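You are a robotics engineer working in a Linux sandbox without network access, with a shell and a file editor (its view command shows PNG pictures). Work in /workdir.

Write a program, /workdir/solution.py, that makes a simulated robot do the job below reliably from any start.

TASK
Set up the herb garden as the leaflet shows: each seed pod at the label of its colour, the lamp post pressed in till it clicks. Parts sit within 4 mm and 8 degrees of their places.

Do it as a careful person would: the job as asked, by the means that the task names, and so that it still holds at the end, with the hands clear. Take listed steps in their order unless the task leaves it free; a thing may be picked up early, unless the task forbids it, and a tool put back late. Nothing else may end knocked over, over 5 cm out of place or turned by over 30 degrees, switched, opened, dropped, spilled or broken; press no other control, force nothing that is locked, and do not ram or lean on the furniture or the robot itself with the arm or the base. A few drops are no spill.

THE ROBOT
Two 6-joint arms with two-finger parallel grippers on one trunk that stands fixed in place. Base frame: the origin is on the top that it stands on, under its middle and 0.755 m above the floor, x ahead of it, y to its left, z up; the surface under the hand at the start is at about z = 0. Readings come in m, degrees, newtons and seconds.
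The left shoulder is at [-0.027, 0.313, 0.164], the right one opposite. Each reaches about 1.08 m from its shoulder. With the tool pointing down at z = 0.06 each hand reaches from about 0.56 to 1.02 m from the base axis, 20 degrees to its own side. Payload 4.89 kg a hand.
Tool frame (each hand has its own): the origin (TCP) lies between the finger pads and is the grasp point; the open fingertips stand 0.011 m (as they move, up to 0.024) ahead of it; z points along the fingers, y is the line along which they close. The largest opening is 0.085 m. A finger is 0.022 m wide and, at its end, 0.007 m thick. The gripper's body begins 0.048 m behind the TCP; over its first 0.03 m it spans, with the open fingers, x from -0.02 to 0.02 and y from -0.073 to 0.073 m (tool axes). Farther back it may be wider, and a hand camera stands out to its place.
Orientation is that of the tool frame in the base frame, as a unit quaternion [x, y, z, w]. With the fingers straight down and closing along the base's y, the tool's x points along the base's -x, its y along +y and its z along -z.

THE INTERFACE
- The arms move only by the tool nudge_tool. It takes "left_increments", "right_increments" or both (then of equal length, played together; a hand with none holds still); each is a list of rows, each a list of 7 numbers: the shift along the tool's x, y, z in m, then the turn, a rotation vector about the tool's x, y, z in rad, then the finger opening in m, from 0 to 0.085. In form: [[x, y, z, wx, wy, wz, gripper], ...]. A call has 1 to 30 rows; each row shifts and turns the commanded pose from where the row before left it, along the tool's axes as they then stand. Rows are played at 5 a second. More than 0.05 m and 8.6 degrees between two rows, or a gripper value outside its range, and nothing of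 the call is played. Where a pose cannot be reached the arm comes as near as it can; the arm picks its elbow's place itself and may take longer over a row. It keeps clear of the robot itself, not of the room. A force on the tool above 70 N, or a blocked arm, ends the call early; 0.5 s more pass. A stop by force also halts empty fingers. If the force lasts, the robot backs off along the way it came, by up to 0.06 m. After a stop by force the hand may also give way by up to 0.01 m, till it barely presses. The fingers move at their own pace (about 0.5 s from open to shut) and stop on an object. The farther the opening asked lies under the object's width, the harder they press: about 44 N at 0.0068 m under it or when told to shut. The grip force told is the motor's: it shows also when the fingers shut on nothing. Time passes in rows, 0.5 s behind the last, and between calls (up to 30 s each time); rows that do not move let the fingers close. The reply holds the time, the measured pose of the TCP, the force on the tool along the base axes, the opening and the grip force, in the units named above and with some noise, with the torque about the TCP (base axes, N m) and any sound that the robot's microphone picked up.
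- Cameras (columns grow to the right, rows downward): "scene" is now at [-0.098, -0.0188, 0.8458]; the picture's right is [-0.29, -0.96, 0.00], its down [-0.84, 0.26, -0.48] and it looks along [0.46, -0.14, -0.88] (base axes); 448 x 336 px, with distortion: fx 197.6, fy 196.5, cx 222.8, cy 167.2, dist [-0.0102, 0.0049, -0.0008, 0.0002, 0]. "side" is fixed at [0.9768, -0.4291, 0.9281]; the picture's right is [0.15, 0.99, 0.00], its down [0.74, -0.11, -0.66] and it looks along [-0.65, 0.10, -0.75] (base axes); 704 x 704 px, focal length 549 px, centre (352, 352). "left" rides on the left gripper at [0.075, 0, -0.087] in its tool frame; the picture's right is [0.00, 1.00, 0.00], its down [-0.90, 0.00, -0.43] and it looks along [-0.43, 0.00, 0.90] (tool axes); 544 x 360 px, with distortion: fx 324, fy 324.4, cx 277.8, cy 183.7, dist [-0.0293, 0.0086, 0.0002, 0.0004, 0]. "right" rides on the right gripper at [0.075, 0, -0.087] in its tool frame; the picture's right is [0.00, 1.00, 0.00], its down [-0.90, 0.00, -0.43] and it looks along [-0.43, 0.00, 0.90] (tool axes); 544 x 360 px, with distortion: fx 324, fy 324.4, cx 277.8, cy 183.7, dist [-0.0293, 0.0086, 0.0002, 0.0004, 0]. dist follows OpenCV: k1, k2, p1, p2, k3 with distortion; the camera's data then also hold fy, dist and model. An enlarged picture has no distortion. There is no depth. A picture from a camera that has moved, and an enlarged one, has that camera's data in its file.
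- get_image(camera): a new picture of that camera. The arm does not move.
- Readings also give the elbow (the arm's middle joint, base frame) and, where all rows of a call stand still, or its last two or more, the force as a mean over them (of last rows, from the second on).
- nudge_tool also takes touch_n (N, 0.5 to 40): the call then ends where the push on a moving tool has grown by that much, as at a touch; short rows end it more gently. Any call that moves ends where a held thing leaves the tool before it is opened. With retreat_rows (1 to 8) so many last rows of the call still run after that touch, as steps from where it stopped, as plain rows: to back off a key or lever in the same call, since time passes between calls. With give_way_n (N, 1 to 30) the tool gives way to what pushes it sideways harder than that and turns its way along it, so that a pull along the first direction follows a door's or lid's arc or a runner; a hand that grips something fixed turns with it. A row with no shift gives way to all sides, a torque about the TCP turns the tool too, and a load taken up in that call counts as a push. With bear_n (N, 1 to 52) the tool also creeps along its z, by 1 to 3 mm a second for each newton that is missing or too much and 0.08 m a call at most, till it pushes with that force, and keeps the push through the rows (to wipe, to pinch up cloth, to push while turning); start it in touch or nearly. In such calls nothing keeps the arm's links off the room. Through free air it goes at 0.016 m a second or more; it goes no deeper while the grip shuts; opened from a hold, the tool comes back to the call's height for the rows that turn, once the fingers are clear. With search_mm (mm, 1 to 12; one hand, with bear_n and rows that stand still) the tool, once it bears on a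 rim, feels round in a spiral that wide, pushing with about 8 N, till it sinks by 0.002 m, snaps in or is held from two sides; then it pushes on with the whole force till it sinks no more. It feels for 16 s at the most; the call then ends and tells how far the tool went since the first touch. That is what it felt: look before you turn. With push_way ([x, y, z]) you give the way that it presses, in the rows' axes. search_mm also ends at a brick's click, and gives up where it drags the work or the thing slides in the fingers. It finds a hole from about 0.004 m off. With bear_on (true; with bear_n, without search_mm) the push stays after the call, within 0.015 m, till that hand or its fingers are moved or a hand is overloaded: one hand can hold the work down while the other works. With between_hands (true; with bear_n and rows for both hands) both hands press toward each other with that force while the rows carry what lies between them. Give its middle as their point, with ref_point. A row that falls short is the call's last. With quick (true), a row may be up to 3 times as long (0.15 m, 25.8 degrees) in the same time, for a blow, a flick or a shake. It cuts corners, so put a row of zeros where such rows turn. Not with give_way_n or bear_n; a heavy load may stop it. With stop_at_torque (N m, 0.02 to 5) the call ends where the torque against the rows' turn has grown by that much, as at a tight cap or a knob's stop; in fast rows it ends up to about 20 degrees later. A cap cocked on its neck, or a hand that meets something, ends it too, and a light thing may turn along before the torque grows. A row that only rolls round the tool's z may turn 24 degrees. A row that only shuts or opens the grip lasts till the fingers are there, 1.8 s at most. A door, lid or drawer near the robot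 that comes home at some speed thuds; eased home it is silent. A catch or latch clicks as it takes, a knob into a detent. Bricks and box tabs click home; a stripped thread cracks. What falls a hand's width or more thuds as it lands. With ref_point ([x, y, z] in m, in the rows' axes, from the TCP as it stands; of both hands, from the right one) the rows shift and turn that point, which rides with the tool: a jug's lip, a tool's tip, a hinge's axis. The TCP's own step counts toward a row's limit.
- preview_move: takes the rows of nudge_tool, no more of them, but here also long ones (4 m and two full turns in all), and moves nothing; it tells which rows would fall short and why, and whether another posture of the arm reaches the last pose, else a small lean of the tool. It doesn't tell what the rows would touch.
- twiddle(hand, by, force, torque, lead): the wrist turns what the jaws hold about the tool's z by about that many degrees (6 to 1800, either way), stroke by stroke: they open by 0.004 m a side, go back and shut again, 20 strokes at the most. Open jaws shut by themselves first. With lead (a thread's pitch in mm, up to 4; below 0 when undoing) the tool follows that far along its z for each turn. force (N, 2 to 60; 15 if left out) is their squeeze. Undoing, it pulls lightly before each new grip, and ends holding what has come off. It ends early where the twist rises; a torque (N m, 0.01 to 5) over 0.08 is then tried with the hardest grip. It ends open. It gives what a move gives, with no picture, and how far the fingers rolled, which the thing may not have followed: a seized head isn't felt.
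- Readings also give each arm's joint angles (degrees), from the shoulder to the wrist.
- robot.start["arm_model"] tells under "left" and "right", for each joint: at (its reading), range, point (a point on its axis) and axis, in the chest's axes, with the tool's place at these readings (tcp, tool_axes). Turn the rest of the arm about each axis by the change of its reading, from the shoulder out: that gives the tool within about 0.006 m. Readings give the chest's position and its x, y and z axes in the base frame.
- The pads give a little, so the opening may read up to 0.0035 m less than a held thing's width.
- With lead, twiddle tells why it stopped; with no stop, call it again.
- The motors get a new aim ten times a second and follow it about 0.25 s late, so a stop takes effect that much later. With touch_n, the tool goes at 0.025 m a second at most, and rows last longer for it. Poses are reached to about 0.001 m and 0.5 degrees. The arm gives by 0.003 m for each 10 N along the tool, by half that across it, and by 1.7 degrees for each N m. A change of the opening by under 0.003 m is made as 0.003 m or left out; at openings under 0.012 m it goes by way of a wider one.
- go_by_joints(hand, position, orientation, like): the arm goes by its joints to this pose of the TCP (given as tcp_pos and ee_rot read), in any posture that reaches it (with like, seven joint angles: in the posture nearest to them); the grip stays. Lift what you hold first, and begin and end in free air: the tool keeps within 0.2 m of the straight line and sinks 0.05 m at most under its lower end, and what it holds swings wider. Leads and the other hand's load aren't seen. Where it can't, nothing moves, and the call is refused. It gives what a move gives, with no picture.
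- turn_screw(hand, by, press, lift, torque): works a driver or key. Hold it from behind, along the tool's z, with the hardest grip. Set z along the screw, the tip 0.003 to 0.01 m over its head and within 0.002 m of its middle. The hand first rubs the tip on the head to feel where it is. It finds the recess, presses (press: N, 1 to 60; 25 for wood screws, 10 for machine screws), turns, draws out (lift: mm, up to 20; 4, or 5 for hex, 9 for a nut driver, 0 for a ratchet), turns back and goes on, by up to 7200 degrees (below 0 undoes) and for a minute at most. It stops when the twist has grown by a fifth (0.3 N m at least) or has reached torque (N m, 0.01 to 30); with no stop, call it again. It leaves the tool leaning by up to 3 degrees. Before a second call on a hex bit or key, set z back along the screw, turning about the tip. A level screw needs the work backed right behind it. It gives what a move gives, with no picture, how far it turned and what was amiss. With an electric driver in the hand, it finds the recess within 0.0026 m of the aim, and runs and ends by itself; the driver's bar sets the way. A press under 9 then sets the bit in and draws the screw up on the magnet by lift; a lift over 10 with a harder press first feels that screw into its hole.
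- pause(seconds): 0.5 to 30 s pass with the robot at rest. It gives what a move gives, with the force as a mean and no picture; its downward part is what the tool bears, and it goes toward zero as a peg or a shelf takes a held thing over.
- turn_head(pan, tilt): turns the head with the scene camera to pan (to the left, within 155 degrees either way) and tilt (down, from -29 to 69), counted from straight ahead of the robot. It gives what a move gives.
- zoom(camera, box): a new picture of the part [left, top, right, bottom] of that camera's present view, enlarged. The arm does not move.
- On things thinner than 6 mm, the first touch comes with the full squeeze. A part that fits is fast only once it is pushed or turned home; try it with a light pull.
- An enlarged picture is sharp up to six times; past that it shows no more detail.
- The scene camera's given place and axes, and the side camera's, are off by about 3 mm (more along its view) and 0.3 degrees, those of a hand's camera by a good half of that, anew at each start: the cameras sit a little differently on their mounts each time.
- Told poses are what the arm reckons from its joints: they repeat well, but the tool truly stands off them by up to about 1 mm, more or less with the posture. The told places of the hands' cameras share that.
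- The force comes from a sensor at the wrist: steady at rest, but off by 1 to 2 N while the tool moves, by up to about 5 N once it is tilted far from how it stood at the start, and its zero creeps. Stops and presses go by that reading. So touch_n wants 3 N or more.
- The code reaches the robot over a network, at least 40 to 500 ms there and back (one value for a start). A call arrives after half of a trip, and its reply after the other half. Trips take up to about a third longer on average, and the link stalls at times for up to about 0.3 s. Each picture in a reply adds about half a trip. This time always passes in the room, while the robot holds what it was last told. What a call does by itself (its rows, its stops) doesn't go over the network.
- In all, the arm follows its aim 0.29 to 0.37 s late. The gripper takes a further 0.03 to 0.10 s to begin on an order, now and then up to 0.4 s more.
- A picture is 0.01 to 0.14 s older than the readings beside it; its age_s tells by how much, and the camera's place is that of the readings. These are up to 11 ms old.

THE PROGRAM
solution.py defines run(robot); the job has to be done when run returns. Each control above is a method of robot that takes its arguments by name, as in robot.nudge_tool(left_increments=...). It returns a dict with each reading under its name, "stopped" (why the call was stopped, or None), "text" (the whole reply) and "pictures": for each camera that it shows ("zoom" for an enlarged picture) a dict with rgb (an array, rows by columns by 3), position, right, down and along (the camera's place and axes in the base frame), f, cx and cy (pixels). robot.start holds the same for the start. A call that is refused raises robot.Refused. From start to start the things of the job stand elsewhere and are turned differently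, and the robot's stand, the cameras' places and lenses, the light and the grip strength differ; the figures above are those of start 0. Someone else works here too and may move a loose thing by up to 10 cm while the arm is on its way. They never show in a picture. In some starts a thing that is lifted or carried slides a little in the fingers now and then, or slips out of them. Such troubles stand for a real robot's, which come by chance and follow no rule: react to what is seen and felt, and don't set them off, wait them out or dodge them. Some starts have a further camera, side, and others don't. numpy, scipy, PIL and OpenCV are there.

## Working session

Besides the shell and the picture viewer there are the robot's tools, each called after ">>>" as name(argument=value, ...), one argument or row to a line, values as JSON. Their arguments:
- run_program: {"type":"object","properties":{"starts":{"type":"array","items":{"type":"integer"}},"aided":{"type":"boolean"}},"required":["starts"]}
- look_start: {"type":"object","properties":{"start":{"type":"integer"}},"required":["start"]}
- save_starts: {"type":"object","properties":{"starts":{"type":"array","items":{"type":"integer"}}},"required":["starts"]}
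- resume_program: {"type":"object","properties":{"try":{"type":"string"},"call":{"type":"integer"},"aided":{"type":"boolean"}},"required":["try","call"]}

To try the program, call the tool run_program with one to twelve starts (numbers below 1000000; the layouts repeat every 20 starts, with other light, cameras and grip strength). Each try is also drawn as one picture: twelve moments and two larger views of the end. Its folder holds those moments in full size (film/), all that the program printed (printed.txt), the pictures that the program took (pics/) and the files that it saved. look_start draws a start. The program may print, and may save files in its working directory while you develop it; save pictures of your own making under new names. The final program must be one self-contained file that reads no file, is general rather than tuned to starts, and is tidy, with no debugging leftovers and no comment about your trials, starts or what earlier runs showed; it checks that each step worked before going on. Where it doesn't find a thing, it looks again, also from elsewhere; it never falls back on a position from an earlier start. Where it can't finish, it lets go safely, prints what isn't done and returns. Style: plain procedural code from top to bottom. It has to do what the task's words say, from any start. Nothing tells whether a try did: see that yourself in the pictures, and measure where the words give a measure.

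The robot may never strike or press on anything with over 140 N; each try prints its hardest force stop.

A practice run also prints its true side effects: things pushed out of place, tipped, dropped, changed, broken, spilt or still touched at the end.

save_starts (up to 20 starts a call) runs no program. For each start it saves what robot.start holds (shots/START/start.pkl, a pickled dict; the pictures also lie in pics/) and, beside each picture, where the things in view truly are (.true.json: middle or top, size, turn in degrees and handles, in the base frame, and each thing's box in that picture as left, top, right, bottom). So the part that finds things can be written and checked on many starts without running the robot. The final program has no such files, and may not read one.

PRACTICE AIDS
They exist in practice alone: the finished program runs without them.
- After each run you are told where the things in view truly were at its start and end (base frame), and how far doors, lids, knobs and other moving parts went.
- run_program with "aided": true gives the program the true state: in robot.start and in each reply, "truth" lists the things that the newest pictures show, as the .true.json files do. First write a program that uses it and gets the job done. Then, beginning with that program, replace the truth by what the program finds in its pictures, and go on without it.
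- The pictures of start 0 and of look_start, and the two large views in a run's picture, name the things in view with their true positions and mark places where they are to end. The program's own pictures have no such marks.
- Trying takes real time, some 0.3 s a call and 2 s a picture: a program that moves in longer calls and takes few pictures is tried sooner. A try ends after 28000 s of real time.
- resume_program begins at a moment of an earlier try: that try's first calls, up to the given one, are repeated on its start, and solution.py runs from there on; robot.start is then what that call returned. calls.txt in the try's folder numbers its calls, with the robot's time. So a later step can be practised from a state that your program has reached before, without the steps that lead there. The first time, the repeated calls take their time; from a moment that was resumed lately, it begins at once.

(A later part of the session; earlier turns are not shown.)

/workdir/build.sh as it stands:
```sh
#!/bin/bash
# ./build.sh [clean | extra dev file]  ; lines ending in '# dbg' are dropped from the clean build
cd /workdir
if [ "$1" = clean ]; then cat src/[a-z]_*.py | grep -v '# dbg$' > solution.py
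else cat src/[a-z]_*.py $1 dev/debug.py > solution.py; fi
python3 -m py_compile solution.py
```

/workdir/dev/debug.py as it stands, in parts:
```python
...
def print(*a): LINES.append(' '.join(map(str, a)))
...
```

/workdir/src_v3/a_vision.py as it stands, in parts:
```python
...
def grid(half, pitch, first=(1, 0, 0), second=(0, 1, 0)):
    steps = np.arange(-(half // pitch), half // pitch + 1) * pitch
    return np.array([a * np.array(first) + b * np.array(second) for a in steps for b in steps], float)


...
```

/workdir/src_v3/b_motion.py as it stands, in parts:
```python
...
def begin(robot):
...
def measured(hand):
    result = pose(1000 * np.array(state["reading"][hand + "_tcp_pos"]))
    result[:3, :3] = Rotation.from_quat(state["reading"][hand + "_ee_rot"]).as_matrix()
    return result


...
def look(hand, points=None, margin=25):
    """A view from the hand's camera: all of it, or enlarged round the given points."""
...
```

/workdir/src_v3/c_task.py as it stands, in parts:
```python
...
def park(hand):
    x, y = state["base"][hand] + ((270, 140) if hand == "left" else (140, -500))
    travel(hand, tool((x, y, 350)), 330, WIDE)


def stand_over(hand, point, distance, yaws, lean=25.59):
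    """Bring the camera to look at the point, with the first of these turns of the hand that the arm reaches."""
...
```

```bash
cd /workdir; cat runs/016_start0/log.txt | cut -c1-200 | sed -n '165,290p'; cat runs/016_start0/printed.txt | tail -5
```

```text
  . way [ 52.21  52.21  77.21  77.21 102.21 102.21] (v62 t506)
  . in hand [-0.26 -0.21 -0.24  0.03  0.23 -0.  ] 0.78 0.78 (v63 t512)
  . garden [ 0.35  0.35  0.05  0.01 -0.02 -0.1 ] 0.97 (v63 t512)
  .   at 39 [ 0.33  0.54 39.35 -0.09 -0.26  0.03] [-0.7, -0.3, 0.4] (v63 t517)
  .   at 12.84 [ 0.43  0.68 13.05 -0.09 -0.26  0.03] [-0.5, -0.6, 1.2] (v63 t519)
  . check [-0.01 -1.53 -0.02  0.    0.   -0.  ] 0.94 (v64 t524)
  CP pod 5 t=523.7
dome 1
  . seen dom(247,-549)0.69 dom(375,-550)0.61 dom(311,-549)0.54 dom(503,-551)0.46 dom(439,-550)0.46 (v65 t528)
  . plan dome at [ 503.02 -550.54    5.48] cost -10.35 tilts 0.01 0.09 turns 33.26 -80.4 (v65 t528)
  . hover dome [ 503.07 -549.83    6.33] moved [ 0.05  0.71  0.85  0.   -0.01  0.  ] 0.83 (v66 t532)
  . grip 42.2 25.4 [ 0.01 -0.27  0.04  0.12  0.14 -0.01] [-0.7, -0.1, 1.5] (v66 t538)
  . way [ 39.82  39.82  89.82  89.82 114.82 114.82] (v66 t538)
  . in hand [ 0.09  0.44 -0.19  0.01 -0.01  0.  ] 0.93 0.94 (v67 t548)
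  . garden [ 0.34 -0.92 -0.03  0.05  0.01  0.01] 0.89 (v67 t548)
  .   at 19 [ 0.19 -0.06 18.31 -0.07 -0.07  0.11] [-0.7, -0.2, 1.0] (v67 t553)
  .   at 4 [ 0.34 -0.27  4.21  0.08 -0.13  0.11] [-0.9, -0.3, 0.7] (v67 t554)
    [right t=556] [336.6 -44.9 109. ] [-0.5, -0.5, 1.4] stopped in row 7 (right hand): TOUCH
  .   at -3 [ 0.29  0.19  0.01 -0.03 -0.18  0.11] [-0.5, -0.5, 1.4] (v67 t556)
  . check [ 0.01  0.04  0.2   0.01 -0.02  0.03] 0.85 (v68 t561)
  CP dome 1 t=561.0
dome 2
  . seen dom(246,-549)0.73 dom(375,-550)0.59 dom(311,-549)0.58 dom(439,-550)0.47 (v69 t566)
  . plan dome at [ 438.69 -550.28    5.57] cost -10.01 tilts 0.01 0.09 turns 38.5 -119.03 (v69 t566)
  . hover dome [ 439.25 -549.74    6.22] moved [ 0.56  0.53  0.65  0.   -0.    0.  ] 0.88 (v70 t570)
  . grip 42.2 25.7 [-0.06  0.14  0.02 -0.22 -0.11  0.  ] [-0.5, 0.4, 1.3] (v70 t576)
  . way [ 48.44  48.44  73.44  73.44  98.44  98.44 123.44 123.44] (v70 t576)
    [right t=578] [ 464.8 -450.6   73.5] [-0.1, 0.0, 0.6] stopped in row 9 (right hand): the held thing left the tool; the commanded pose is now the measured one
  . LOST (v70 t578)
  . seen dom(246,-549)0.66 dom(311,-549)0.58 dom(453,-508)0.54 dom(374,-550)0.46 (v71 t583)
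  . plan dome at [ 452.72 -508.01    5.52] cost -10.02 tilts 0.02 0.09 turns 2.05 -119.03 (v71 t583)
  . hover dome [ 452.58 -507.71    6.4 ] moved [-0.14  0.3   0.88 -0.01 -0.   -0.  ] 0.77 (v72 t587)
  . grip 42.2 24.9 [-0.01  0.12  0.22  0.07 -0.1   0.02] [-0.6, -0.2, 1.5] (v72 t593)
  . way [ 48.43  48.43  73.43  73.43  98.43  98.43 123.43 123.43] (v72 t593)
  . in hand [ 0.1  -0.01 -0.29 -0.04  0.04  0.  ] 1.01 1.01 (v73 t602)
  . garden [-0.23  0.33  0.01 -0.01  0.01  0.05] 0.69 (v73 t602)
  .   at 19 [ 0.01 -0.07 19.1   0.08 -0.25 -0.13] [-0.3, -0.4, 0.8] (v73 t607)
    [right t=609] [ 338.6 -100.1  118.5] [-0.4, -0.4, 0.7] stopped in row 4 (right hand): TOUCH
  .   at 4 [-0.02  0.42  9.7   0.16 -0.11 -0.13] [-0.4, -0.4, 0.7] (v73 t609)
  . way [123.47 123.47] (v73 t609)
  . in hand [ 0.46 -0.21  0.03 -0.04 -0.33 -0.  ] 0.79 0.94 (v74 t611)
  . garden [ 0.07 -0.37  0.   -0.    0.01 -0.03] 0.71 (v74 t611)
  .   at 19 [-0.7  -0.16 18.48  0.14  0.08 -0.1 ] [-0.5, -0.3, 1.0] (v74 t616)
  .   at 4 [-0.54  0.33  4.88  0.14  0.08 -0.1 ] [-0.8, 0.1, 0.8] (v74 t618)
    [right t=620] [ 338.2 -100.2  109.5] [-0.8, 0.2, 1.1] stopped in row 6 (right hand): TOUCH
  .   at -3 [-0.71  0.43  0.68  0.14  0.08 -0.1 ] [-0.8, 0.2, 1.1] (v74 t620)
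  . check [ 0.44  0.02  0.11 -0.02 -0.02 -0.01] 0.76 (v75 t624)
  CP dome 2 t=624.1
dome 3
  . seen dom(246,-549)0.70 dom(311,-549)0.62 (v76 t629)
  . plan dome at [ 310.82 -549.45    5.79] cost -9.96 tilts 0.01 0.09 turns 55.62 -111.43 (v76 t629)
  . hover dome [ 310.92 -549.46    6.49] moved [ 0.11 -0.01  0.7   0.01 -0.02  0.01] 0.81 (v77 t634)
  . grip 42.2 25.2 [-0.56 -0.33 -0.26  0.02  0.17 -0.01] [-0.4, -0.1, 1.1] (v77 t640)
  . way [ 73.53  73.53  98.53  98.53 123.53 123.53] (v77 t640)
  . in hand [ 0.26 -0.32 -0.19 -0.08  0.12 -0.  ] 0.91 0.9 (v78 t648)
  . garden [-0.11  0.29  0.   -0.    0.01 -0.06] 0.67 (v78 t648)
  .   at 19 [-0.68 -0.32 18.63  0.03 -0.04  0.26] [-0.5, -0.2, 1.6] (v78 t654)
  .   at 4 [-0.7  -0.22  4.43  0.03 -0.04  0.26] [-0.5, -0.4, 1.1] (v78 t655)
    [right t=657] [ 339.9 -156.5  109.4] [-1.1, -0.4, 0.6] stopped in row 6 (right hand): TOUCH
  .   at -3 [-0.5  -0.23 -0.07  0.03 -0.04  0.26] [-1.1, -0.4, 0.6] (v78 t657)
  . check [-0.5   0.2   0.13 -0.   -0.02 -0.  ] 0.89 (v79 t662)
  CP dome 3 t=661.8
dome 4
  . seen dom(247,-549)0.66 dom(375,-550)0.55 (v80 t667)
  . plan dome at [ 374.97 -549.83    5.84] cost -9.29 tilts 0.01 0.09 turns -29.46 -102.51 (v80 t667)
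  . hover dome [ 375.03 -549.84    6.61] moved [ 0.06 -0.01  0.77  0.02 -0.    0.01] 0.79 (v81 t672)
  . grip 40.3 17.2 [-0.94  0.17  0.25 -0.06 -0.1   0.04] [-0.9, -0.3, 0.7] (v81 t678)
  . way [ 48.62  48.62  98.62  98.62 123.62 123.62] (v81 t678)
  . in hand [-0.25 -0.01 -0.04 -0.02  0.12  0.  ] 0.77 0.77 (v82 t684)
  . garden [ 0.07  0.14 -0.    0.01  0.    0.05] 0.69 (v82 t684)
  .   at 19 [ 0.33  0.07 19.01  0.23  0.    0.09] [-0.6, -0.1, 1.5] (v82 t690)
  .   at 4 [-0.11 -0.22  3.41  0.23  0.    0.09] [-1.2, -0.8, 0.7] (v82 t691)
    [right t=693] [ 341.7 -213.   109.3] [-1.3, -0.1, 0.8] stopped in row 6 (right hand): TOUCH
  .   at -3 [0.21 0.03 0.11 0.13 0.06 0.09] [-1.3, -0.1, 0.8] (v82 t693)
  . check [ 0.47  0.2   0.18 -0.02 -0.    0.  ] 0.83 (v83 t698)
  CP dome 4 t=698.0
dome 5
  . seen dom(247,-549)0.63 (v84 t703)
  . plan dome at [ 246.75 -549.14    5.76] cost -8.5 tilts 9.99 9.91 turns 59.68 -83.18 (v84 t703)
  . hover dome [ 247.24 -549.5     6.37] moved [ 0.49 -0.37  0.62  0.01 -0.02 -0.  ] 0.9 (v85 t707)
  . grip 42.2 26.0 [-0.51  0.32 -0.19  0.22  0.16  0.24] [-0.8, -0.3, 1.3] (v85 t713)
  . way [ 48.71  48.71  98.71  98.71 123.71 123.71] (v85 t713)
  . in hand [0.13 0.14 0.07 0.   0.01 0.  ] 1.09 1.09 (v86 t719)
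  . garden [ 0.15  0.37 -0.    0.    0.   -0.04] 0.66 (v86 t719)
  .   at 19 [ 0.01 -0.13 18.71 -0.03  0.09 -0.08] [-1.4, 0.4, 1.0] (v86 t725)
    [right t=726] [ 343.5 -270.9  120.4] [-1.7, 0.0, 0.7] stopped in row 4 (right hand): TOUCH
  .   at 4 [-0.09  0.17  9.11 -0.03  0.09 -0.08] [-1.7, 0.0, 0.7] (v86 t726)
  . way [123.71 123.71] (v86 t726)
  . in hand [-0.01  0.15  0.02  0.   -0.23  0.  ] 0.73 SLID [ 0.03  0.15 -0.29  0.34 -2.98  0.05] 1.02 (v87 t728)
  . garden [ 0.13 -0.03 -0.01  0.01  0.02  0.04] 0.66 (v87 t728)
  .   at 19 [ 0.19 -0.04 19.02  0.07 -0.06 -0.06] [-1.8, -0.1, 1.3] (v87 t733)
    [right t=735] [ 342.9 -271.9  119.9] [-2.7, 0.4, 1.4] stopped in row 5 (right hand): TOUCH
  .   at 4 [ 0.27 -0.24  9.02  0.07 -0.06 -0.06] [-2.7, 0.4, 1.4] (v87 t735)
  . way [123.72 123.72] (v87 t735)
  . in hand [ 0.97 -0.04 -0.12 -0.03 -0.31 -0.03] 0.76 SLID [ 0.33 -0.12 -0.09  0.21 -2.83  0.04] 1.02 (v88 t737)
  . garden [ 0.21 -0.15 -0.    0.    0.   -0.06] 0.63 (v88 t737)
  .   at 19 [-0.25  0.66 19.24  0.13 -0.17 -0.02] [-2.1, -0.5, 2.0] (v88 t742)
    [right t=743] [ 343.9 -272.5  119.9] [-2.1, -0.1, 1.7] stopped in row 5 (right hand): TOUCH
  .   at 4 [-0.16  0.96  9.34  0.13 -0.17 -0.02] [-2.1, -0.1, 1.7] (v88 t743)
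  . way [123.76 123.76] (v88 t743)
  . in hand [ 0.59  0.03 -0.18  0.05 -0.42  0.05] 0.98 1.0 (v89 t745)
  . garden [-0.31  0.15  0.    0.   -0.01  0.05] 0.64 (v89 t745)
  .   at 19 [ 0.2  -0.3  18.82 -0.16  0.14 -0.07] [-2.0, 0.0, 1.3] (v89 t750)
  .   at 4 [ 0.18 -0.19  3.7   0.1  -0.11  0.05] [-0.9, 0.4, 0.7] (v89 t752)
    [right t=754] [ 343.2 -273.3  110.3] [-1.5, 0.2, 1.8] stopped in row 6 (right hand): TOUCH
  .   at -3 [ 0.28  0.08  0.1   0.26 -0.11  0.03] [-1.5, 0.2, 1.8] (v89 t754)
  . check [0.59 0.03 0.15 0.02 0.01 0.03] 0.88 (v90 t758)
  CP dome 5 t=758.5
post
  . seen lam(376,87)1.00 pos(501,66)0.60 (v91 t769)
  . plan post at [500.81  65.68   5.06] cost -12.69 tilts 0.07 0.0 turns 109.31 139.54 (v91 t769)
  . hover post [500.72  67.08   4.14] moved [ 1.38  0.24 -0.92 -0.04  0.07  6.01] 0.73 (v92 t775)
  . grip 12.2 44.4 [-0.25  0.11  0.08 -0.02 -0.02 -0.05] [0.8, 0.2, 1.2] (v92 t782)
  . way [65.68 65.68 90.68 90.68] (v92 t782)
  . in hand [-0.6  -0.15 -0.07  0.08 -0.2  -0.01] 0.28 0.3 (v93 t787)
  . garden [-0.97  2.94 -0.01  0.01 -0.01  0.39] 0.83 (v93 t787)
  . in hand [ 0.37 -0.1  -0.04 -0.15 -0.1  -0.02] 0.28 0.3 (v94 t789)
  . mark socket [ 0.69 -3.09  0.01 -0.    0.   -0.64] 0.93 (v94 t789)
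  CP overpost t=788.8
  .   at 36 [ 0.25  0.15 35.78  0.05  0.04  0.22] [0.0, 0.8, -0.2] (v94 t794)
  .   at 4 [-0.59  0.12  5.18 -0.03  0.13  0.22] [0.6, 0.7, 0.4] (v94 t796)
    [left t=798] [ 395.8 -154.7  190.7] [0.1, 0.7, 1.2] stopped in row 5 (left hand): TOUCH
  .   at -3 [-0.59  0.12  1.38 -0.03  0.13  0.22] [0.1, 0.7, 1.2] (v94 t798)
  .   press 15 [-0.73 -0.09  1.08  0.13 -0.04  0.22] [-1.0, 1.9, 13.9] (v94 t800)
    [left t=803] [ 395.9 -154.4  189.6] [-2.8, 4.7, 26.1] heard: snap, thud
  .   press 25 [-0.05  0.25  0.28  0.05  0.04  0.22] [-2.8, 4.7, 26.1] (v94 t803)
Stopped: the post did not go in. Not done: post, lamp | cpu 53 views 95
```

View /workdir/runs/016_start0/film.png

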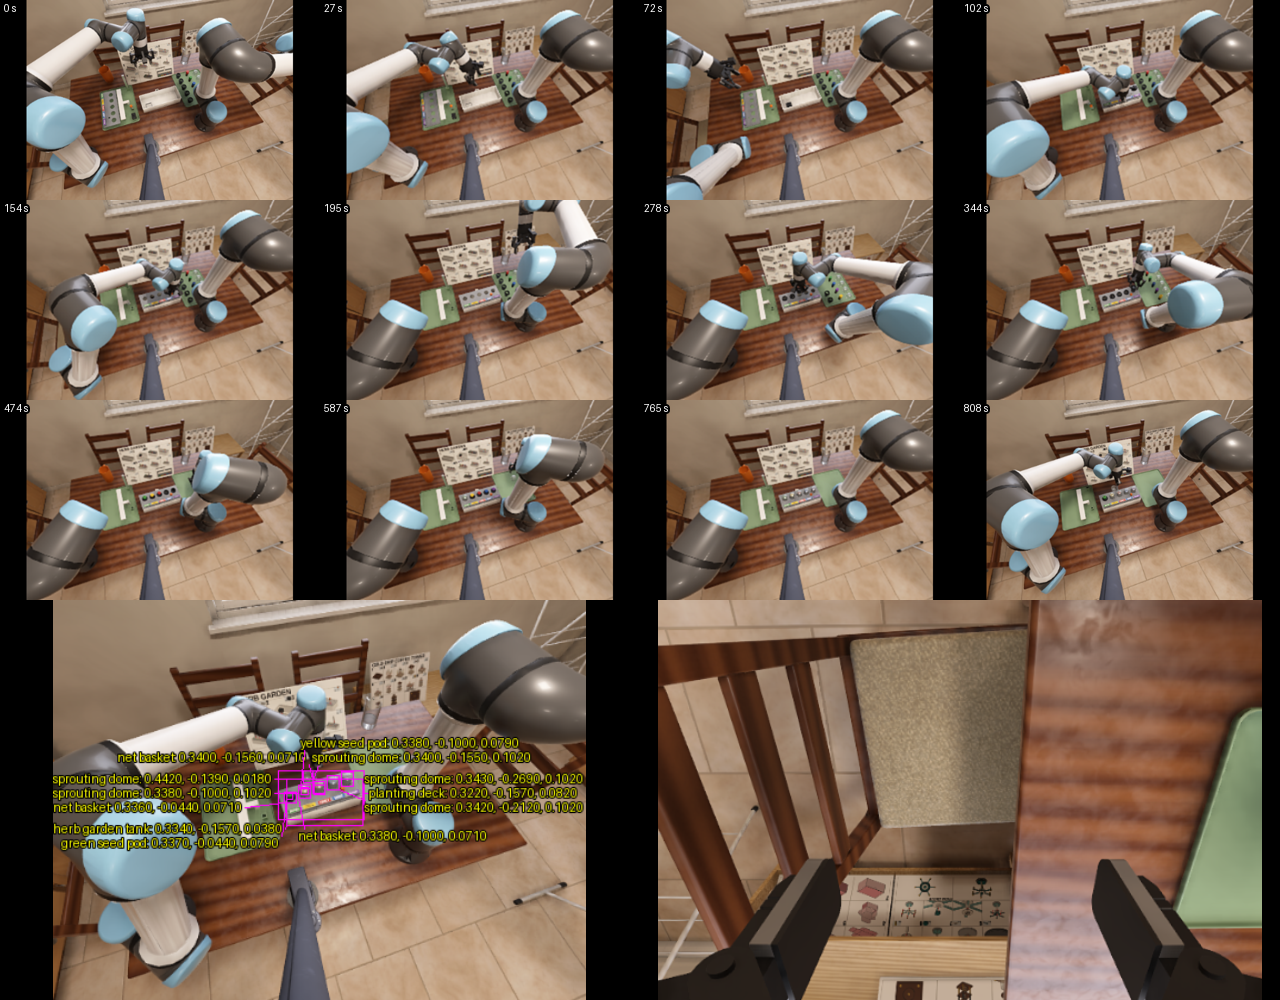

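```bash
cd /workdir; ls runs/002_start0/pics runs/003_start0/pics runs/004_start0/pics runs/005_start0/pics runs/006_start0/pics 2>/dev/null | grep png | tr '\n' ' '; ls tmp | head -80 | tr '\n' ' '; cat dev/mont.py dev/show2.py; cat shots/0/pics/*side.true.json 2>/dev/null | head -c 1500
```

```text
000_left.png 000_right.png 000_scene.png 000_side.png 002_left.png 003_zoom.png 005_zoom.png 000_left.png 000_right.png 000_scene.png 000_side.png 002_left.png 003_zoom.png 004_zoom.png 005_zoom.png 006_zoom.png 008_left.png 009_zoom.png 011_zoom.png 012_zoom.png 014_left.png 016_zoom.png 019_left.png 020_zoom.png 021_zoom.png 022_zoom.png 025_left.png 026_zoom.png 027_zoom.png 028_zoom.png 029_zoom.png 000_left.png 000_right.png 000_scene.png 000_side.png 005_right.png 006_zoom.png 007_zoom.png 008_zoom.png 037_right.png 038_zoom.png 039_zoom.png 040_zoom.png 000_left.png 000_right.png 000_scene.png 000_side.png 014_left.png 017_left.png 020_left.png 022_left.png 025_left.png 027_left.png 030_left.png 032_left.png 035_left.png 037_left.png 040_left.png 042_left.png 044_left.png 047_left.png 049_left.png 052_left.png 053_zoom.png 059_right.png 062_right.png 065_right.png 067_right.png 070_right.png 072_right.png 075_right.png 077_right.png 080_right.png 082_right.png 085_right.png 087_right.png 089_right.png 000_left.png 000_right.png 000_scene.png 000_side.png 012_left.png 017_left.png 018_zoom.png 019_zoom.png 034_left.png 039_left.png 040_zoom.png 041_zoom.png 045_left.png 046_zoom.png 049_left.png 050_zoom.png 066_left.png 071_left.png 072_zoom.png 081_zoom.png b.png cal0.npy o1.txt o2.txt import sys, numpy as np, cv2
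def mont(ims, cols, size=None):
    if size: ims=[cv2.resize(i,size,interpolation=cv2.INTER_AREA if size[0]<i.shape[1] else cv2.INTER_CUBIC) for i in ims]
    h=max(i.shape[0] for i in ims); w=max(i.shape[1] for i in ims)
    rows=(len(ims)+cols-1)//cols
    M=np.zeros((rows*h,cols*w,3),np.uint8)
    for k,i in enumerate(ims):
        r,c=divmod(k,cols); M[r*h:r*h+i.shape[0],c*w:c*w+i.shape[1]]=i
    return M
if __name__=='__main__':
    out=sys.argv[1]; cols=int(sys.argv[2]); sc=float(sys.argv[3])
    ims=[]
    for f in sys.argv[4:]:
        i=cv2.imread(f); i=cv2.resize(i,None,fx=sc,fy=sc,interpolation=cv2.INTER_AREA if sc<1 else cv2.INTER_CUBIC)
        cv2.putText(i,'/'.join(f.split('/')[-3:]),(3,12),0,0.4,(0,255,255),1); ims.append(i)
    cv2.imwrite(out,mont(ims,cols))
# show2.py cols scale RUN:view[:raw] ... 
from off import *
ims=[]; sc=float(sys.argv[2]); cache={}
for a in sys.argv[3:]:
    r,i,*raw=a.split(':'); i=int(i)
    if r not in cache: cache[r]=load_run(r)
    view,V,L=cache[r]; v=view(i); best={}
    for e in L:
        if e['view']==i%len(V) and (e['kind'] not in best or e['q']>=best[e['kind']]['q']-0.03): best[e['kind']]=e
    im=overlay(v,[] if raw else [(k,e['result'],'%s%.2f'%(k[:2],e['q']),e['others']) for k,e in best.items()],sc=sc); cv2.putText(im,'%s v%d t%.0f'%(r,i%len(V),v['reading']['time_s']),(2,14),0,0.5,(0,255,255),1); ims.append(im)
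cv2.imwrite('/workdir/tmp/a.png',mont(ims,int(sys.argv[1])))
{"time_s": 0.0, "things": [{"name": "herb garden tank", "centre": [0.334, -0.156, 0.038], "size": [0.3, 0.144, 0.076], "yaw": -88.0, "tilt": 0, "foot_top_z": [0.0, 0.076], "box": [359, 347, 520, 432]}, {"name": "water circulator", "centre": [0.25, 0.067, 0.025], "size": [0.04, 0.03, 0.038], "yaw": 0.0, "tilt": 0, "foot_top_z": [0.006, 0.044], "box": [515, 344, 537, 367]}, {"name": "planting deck", "centre": [0.375, 0.231, 0.019], "size": [0.3, 0.12, 0.026], "yaw": -180.0, "tilt": 0, "foot_top_z": [0.006, 0.032], "box": [567, 337, 689, 460]}, {"name": "water gauge", "centre": [0.315, 0.067, 0.039], "size": [0.019, 0.018, 0.065], "yaw": -90.0, "tilt": 0, "foot_top_z": [0.006, 0.071], "box": [535, 360, 548, 378]}, {"name": "net basket", "centre": [0.247, -0.38, 0.03], "size": [0.043, 0.041, 0.047], "yaw": -90.0, "tilt": 0, "foot_top_z": [0.006, 0.053], "box": [313, 361, 333, 386]}, {"name": "sprouting dome", "centre": [0.247, -0.55, 0.024], "size": [0.042, 0.042, 0.036], "yaw": -90.0, "tilt": 0, "foot_top_z": [0.006, 0.042], "box": [232, 375, 254, 399]}, {"name": "net basket", "centre": [0.311, -0.38, 0.03], "size": [0.043, 0.041, 0.047], "yaw": -90.0, "tilt": 0, "foot_top_z": [0.006, 0.053], "box": [316, 385, 337, 411]}, {"name": "sprouting dome", "centre": [0.311, -0.55, 0.024], "size": [0.042, 0.042, 0.036], "yaw": -90.0, "tilt": 0, "foot_top_z": [0.006, 0.042], "box": [232, 400, 255, 425]}, {"name": "net basket", "centre": [0.375, -0.38, 0.03], "size": [0.043, 0.041, 0.047],
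```

```bash
cd /workdir; python3 dev/mont.py tmp/a.png 3 0.9 runs/002_start0/pics/003_zoom.png runs/002_start0/pics/005_zoom.png runs/003_start0/pics/00[3456]_zoom.png; cd dev; python3 show2.py 3 0.8 016_start0:6:raw 016_start0:8:raw 016_start0:9:raw 016_start1:6:raw 016_start3:6:raw 016_start3:9:raw; cp ../tmp/a.png ../tmp/b.png; cd ..;  python3 dev/mont.py tmp/a.png 3 0.9 runs/002_start0/pics/003_zoom.png runs/002_start0/pics/005_zoom.png runs/003_start0/pics/00[3456]_zoom.png
```

```text
(no output)
```

View /workdir/tmp/a.png

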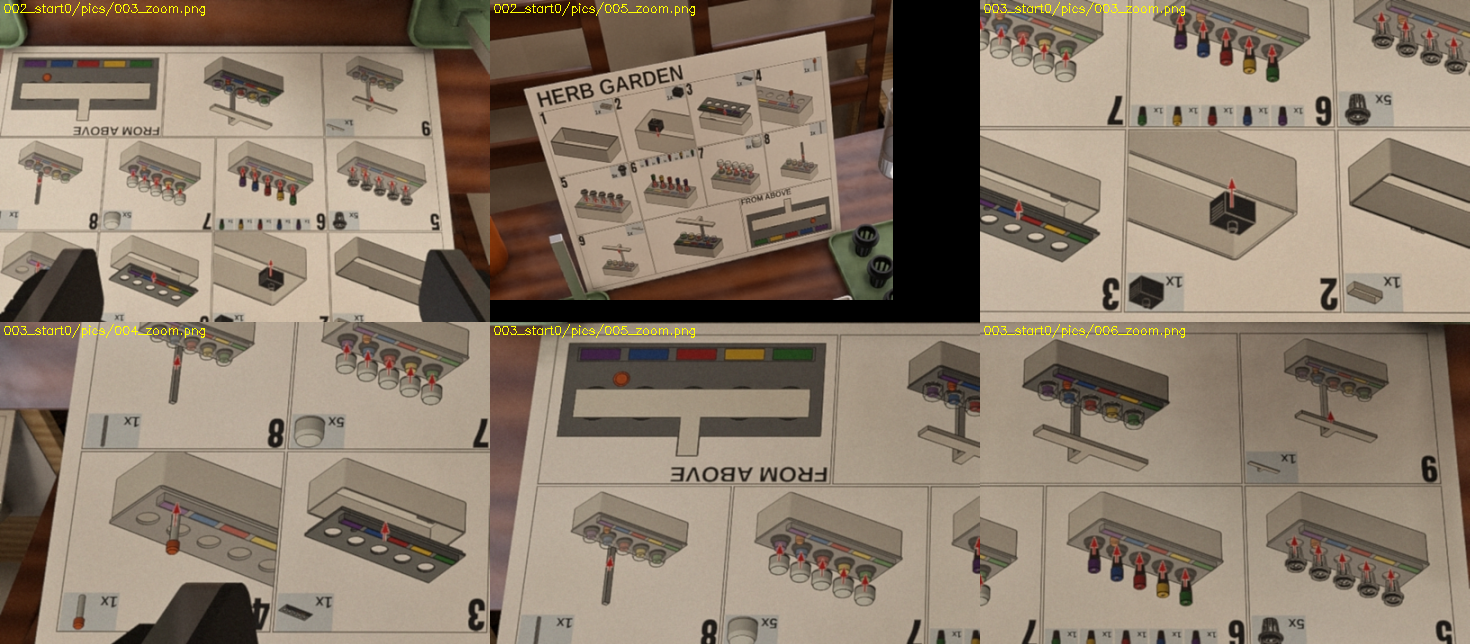

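View /workdir/tmp/b.png

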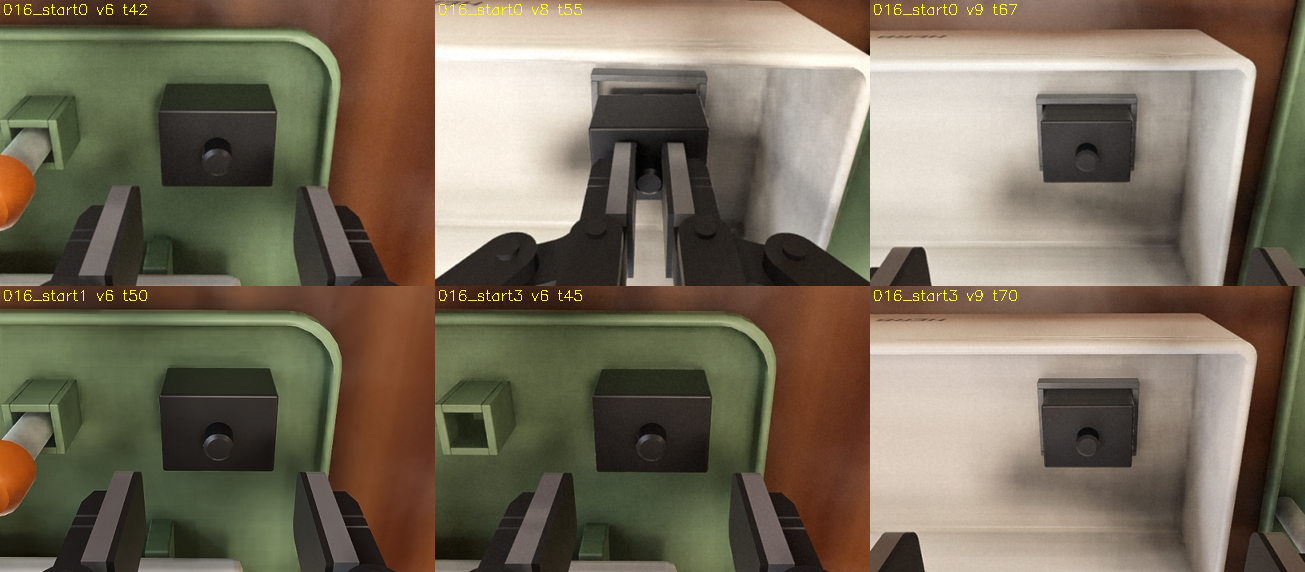

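```bash
cd /workdir; cat > dev/x2.py <<'E'


def run(robot):
    begin(robot)
    park("right")
    for point, size in (((250, 67, 20), 30), ):
        for yaw, lean in ((0, -10), (180, -10), (90, -10), (-90, -10)):
            if stand_over("left", point, 400, [yaw, yaw + 15, yaw - 15], lean):
                print(yaw, measured("left")[:3, 3])
                look("left", np.array(point) + grid(size, size))
    for point, size in (((501, 67, 20), 30), ((315, 67, 20), 30), ((376, 100, 20), 60)):
        for yaw, lean in ((0, -5), (-90, -5), (90, -5)):
            if stand_over("left", point, 420, [yaw, yaw + 15, yaw - 15], lean):
                look("left", np.array(point) + grid(size, size))
    print("done")
E
./build.sh dev/x2.py
```

```text
(no output)
```

>>> run_program(
  starts=[0],
)

```text
start 0: the program ran to its end; ended at 73 s after 41 calls; force stops 0; side effects: none; picture: runs/020_start0/film.png
truly, at the start (base frame, m): herb garden tank middle [0.334, -0.156, 0.038], turned -88.0 degrees; water circulator middle [0.25, 0.067, 0.025], turned 0.0 degrees; planting deck middle [0.375, 0.231, 0.019], turned -180.0 degrees; water gauge middle [0.315, 0.067, 0.039], turned -90.0 degrees; net basket middle [0.247, -0.38, 0.03], turned -90.0 degrees; sprouting dome middle [0.247, -0.55, 0.024], turned -90.0 degrees; net basket middle [0.311, -0.38, 0.03], turned -90.0 degrees; sprouting dome middle [0.311, -0.55, 0.024], turned -90.0 degrees; net basket middle [0.375, -0.38, 0.03], turned -90.0 degrees; sprouting dome middle [0.375, -0.55, 0.024], turned -90.0 degrees; net basket middle [0.439, -0.38, 0.03], turned -90.0 degrees; sprouting dome middle [0.439, -0.55, 0.024], turned -90.0 degrees; net basket middle [0.503, -0.38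, 0.03], turned -90.0 degrees; sprouting dome middle [0.503, -0.55, 0.024], turned -90.0 degrees; green seed pod middle [0.439, -0.465, 0.034], turned -90.0 degrees; yellow seed pod middle [0.247, -0.465, 0.034], turned -90.0 degrees
truly, at the end (base frame, m): herb garden tank middle [0.334, -0.156, 0.038], turned -88.0 degrees; water circulator middle [0.25, 0.067, 0.025], turned 0.0 degrees; planting deck middle [0.375, 0.231, 0.019], turned -180.0 degrees; water gauge middle [0.315, 0.067, 0.039], turned -90.0 degrees; net basket middle [0.247, -0.38, 0.03], turned -90.0 degrees; sprouting dome middle [0.247, -0.55, 0.024], turned -90.0 degrees; net basket middle [0.311, -0.38, 0.03], turned -90.0 degrees; sprouting dome middle [0.311, -0.55, 0.024], turned -90.0 degrees; net basket middle [0.375, -0.38, 0.03], turned -90.0 degrees; sprouting dome middle [0.375, -0.55, 0.024], turned -90.0 degrees; net basket middle [0.439, -0.38, 0.03], turned -90.0 degrees; sprouting dome middle [0.439, -0.55, 0.024], turned -90.0 degrees; net basket middle [0.503, -0.38, 0.03], turned -90.0 degrees; sprouting dome middle [0.503, -0.55, 0.024], turned -90.0 degrees; green seed pod middle [0.439, -0.465, 0.034], turned -90.0 degrees; yellow seed pod middle [0.247, -0.465, 0.034], turned -90.0 degrees
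done | cpu 1 views 13
```

```bash
cd /workdir; python3 dev/mont.py tmp/a.png 4 0.7 runs/020_start0/pics/*zoom.png
```

```text
(no output)
```

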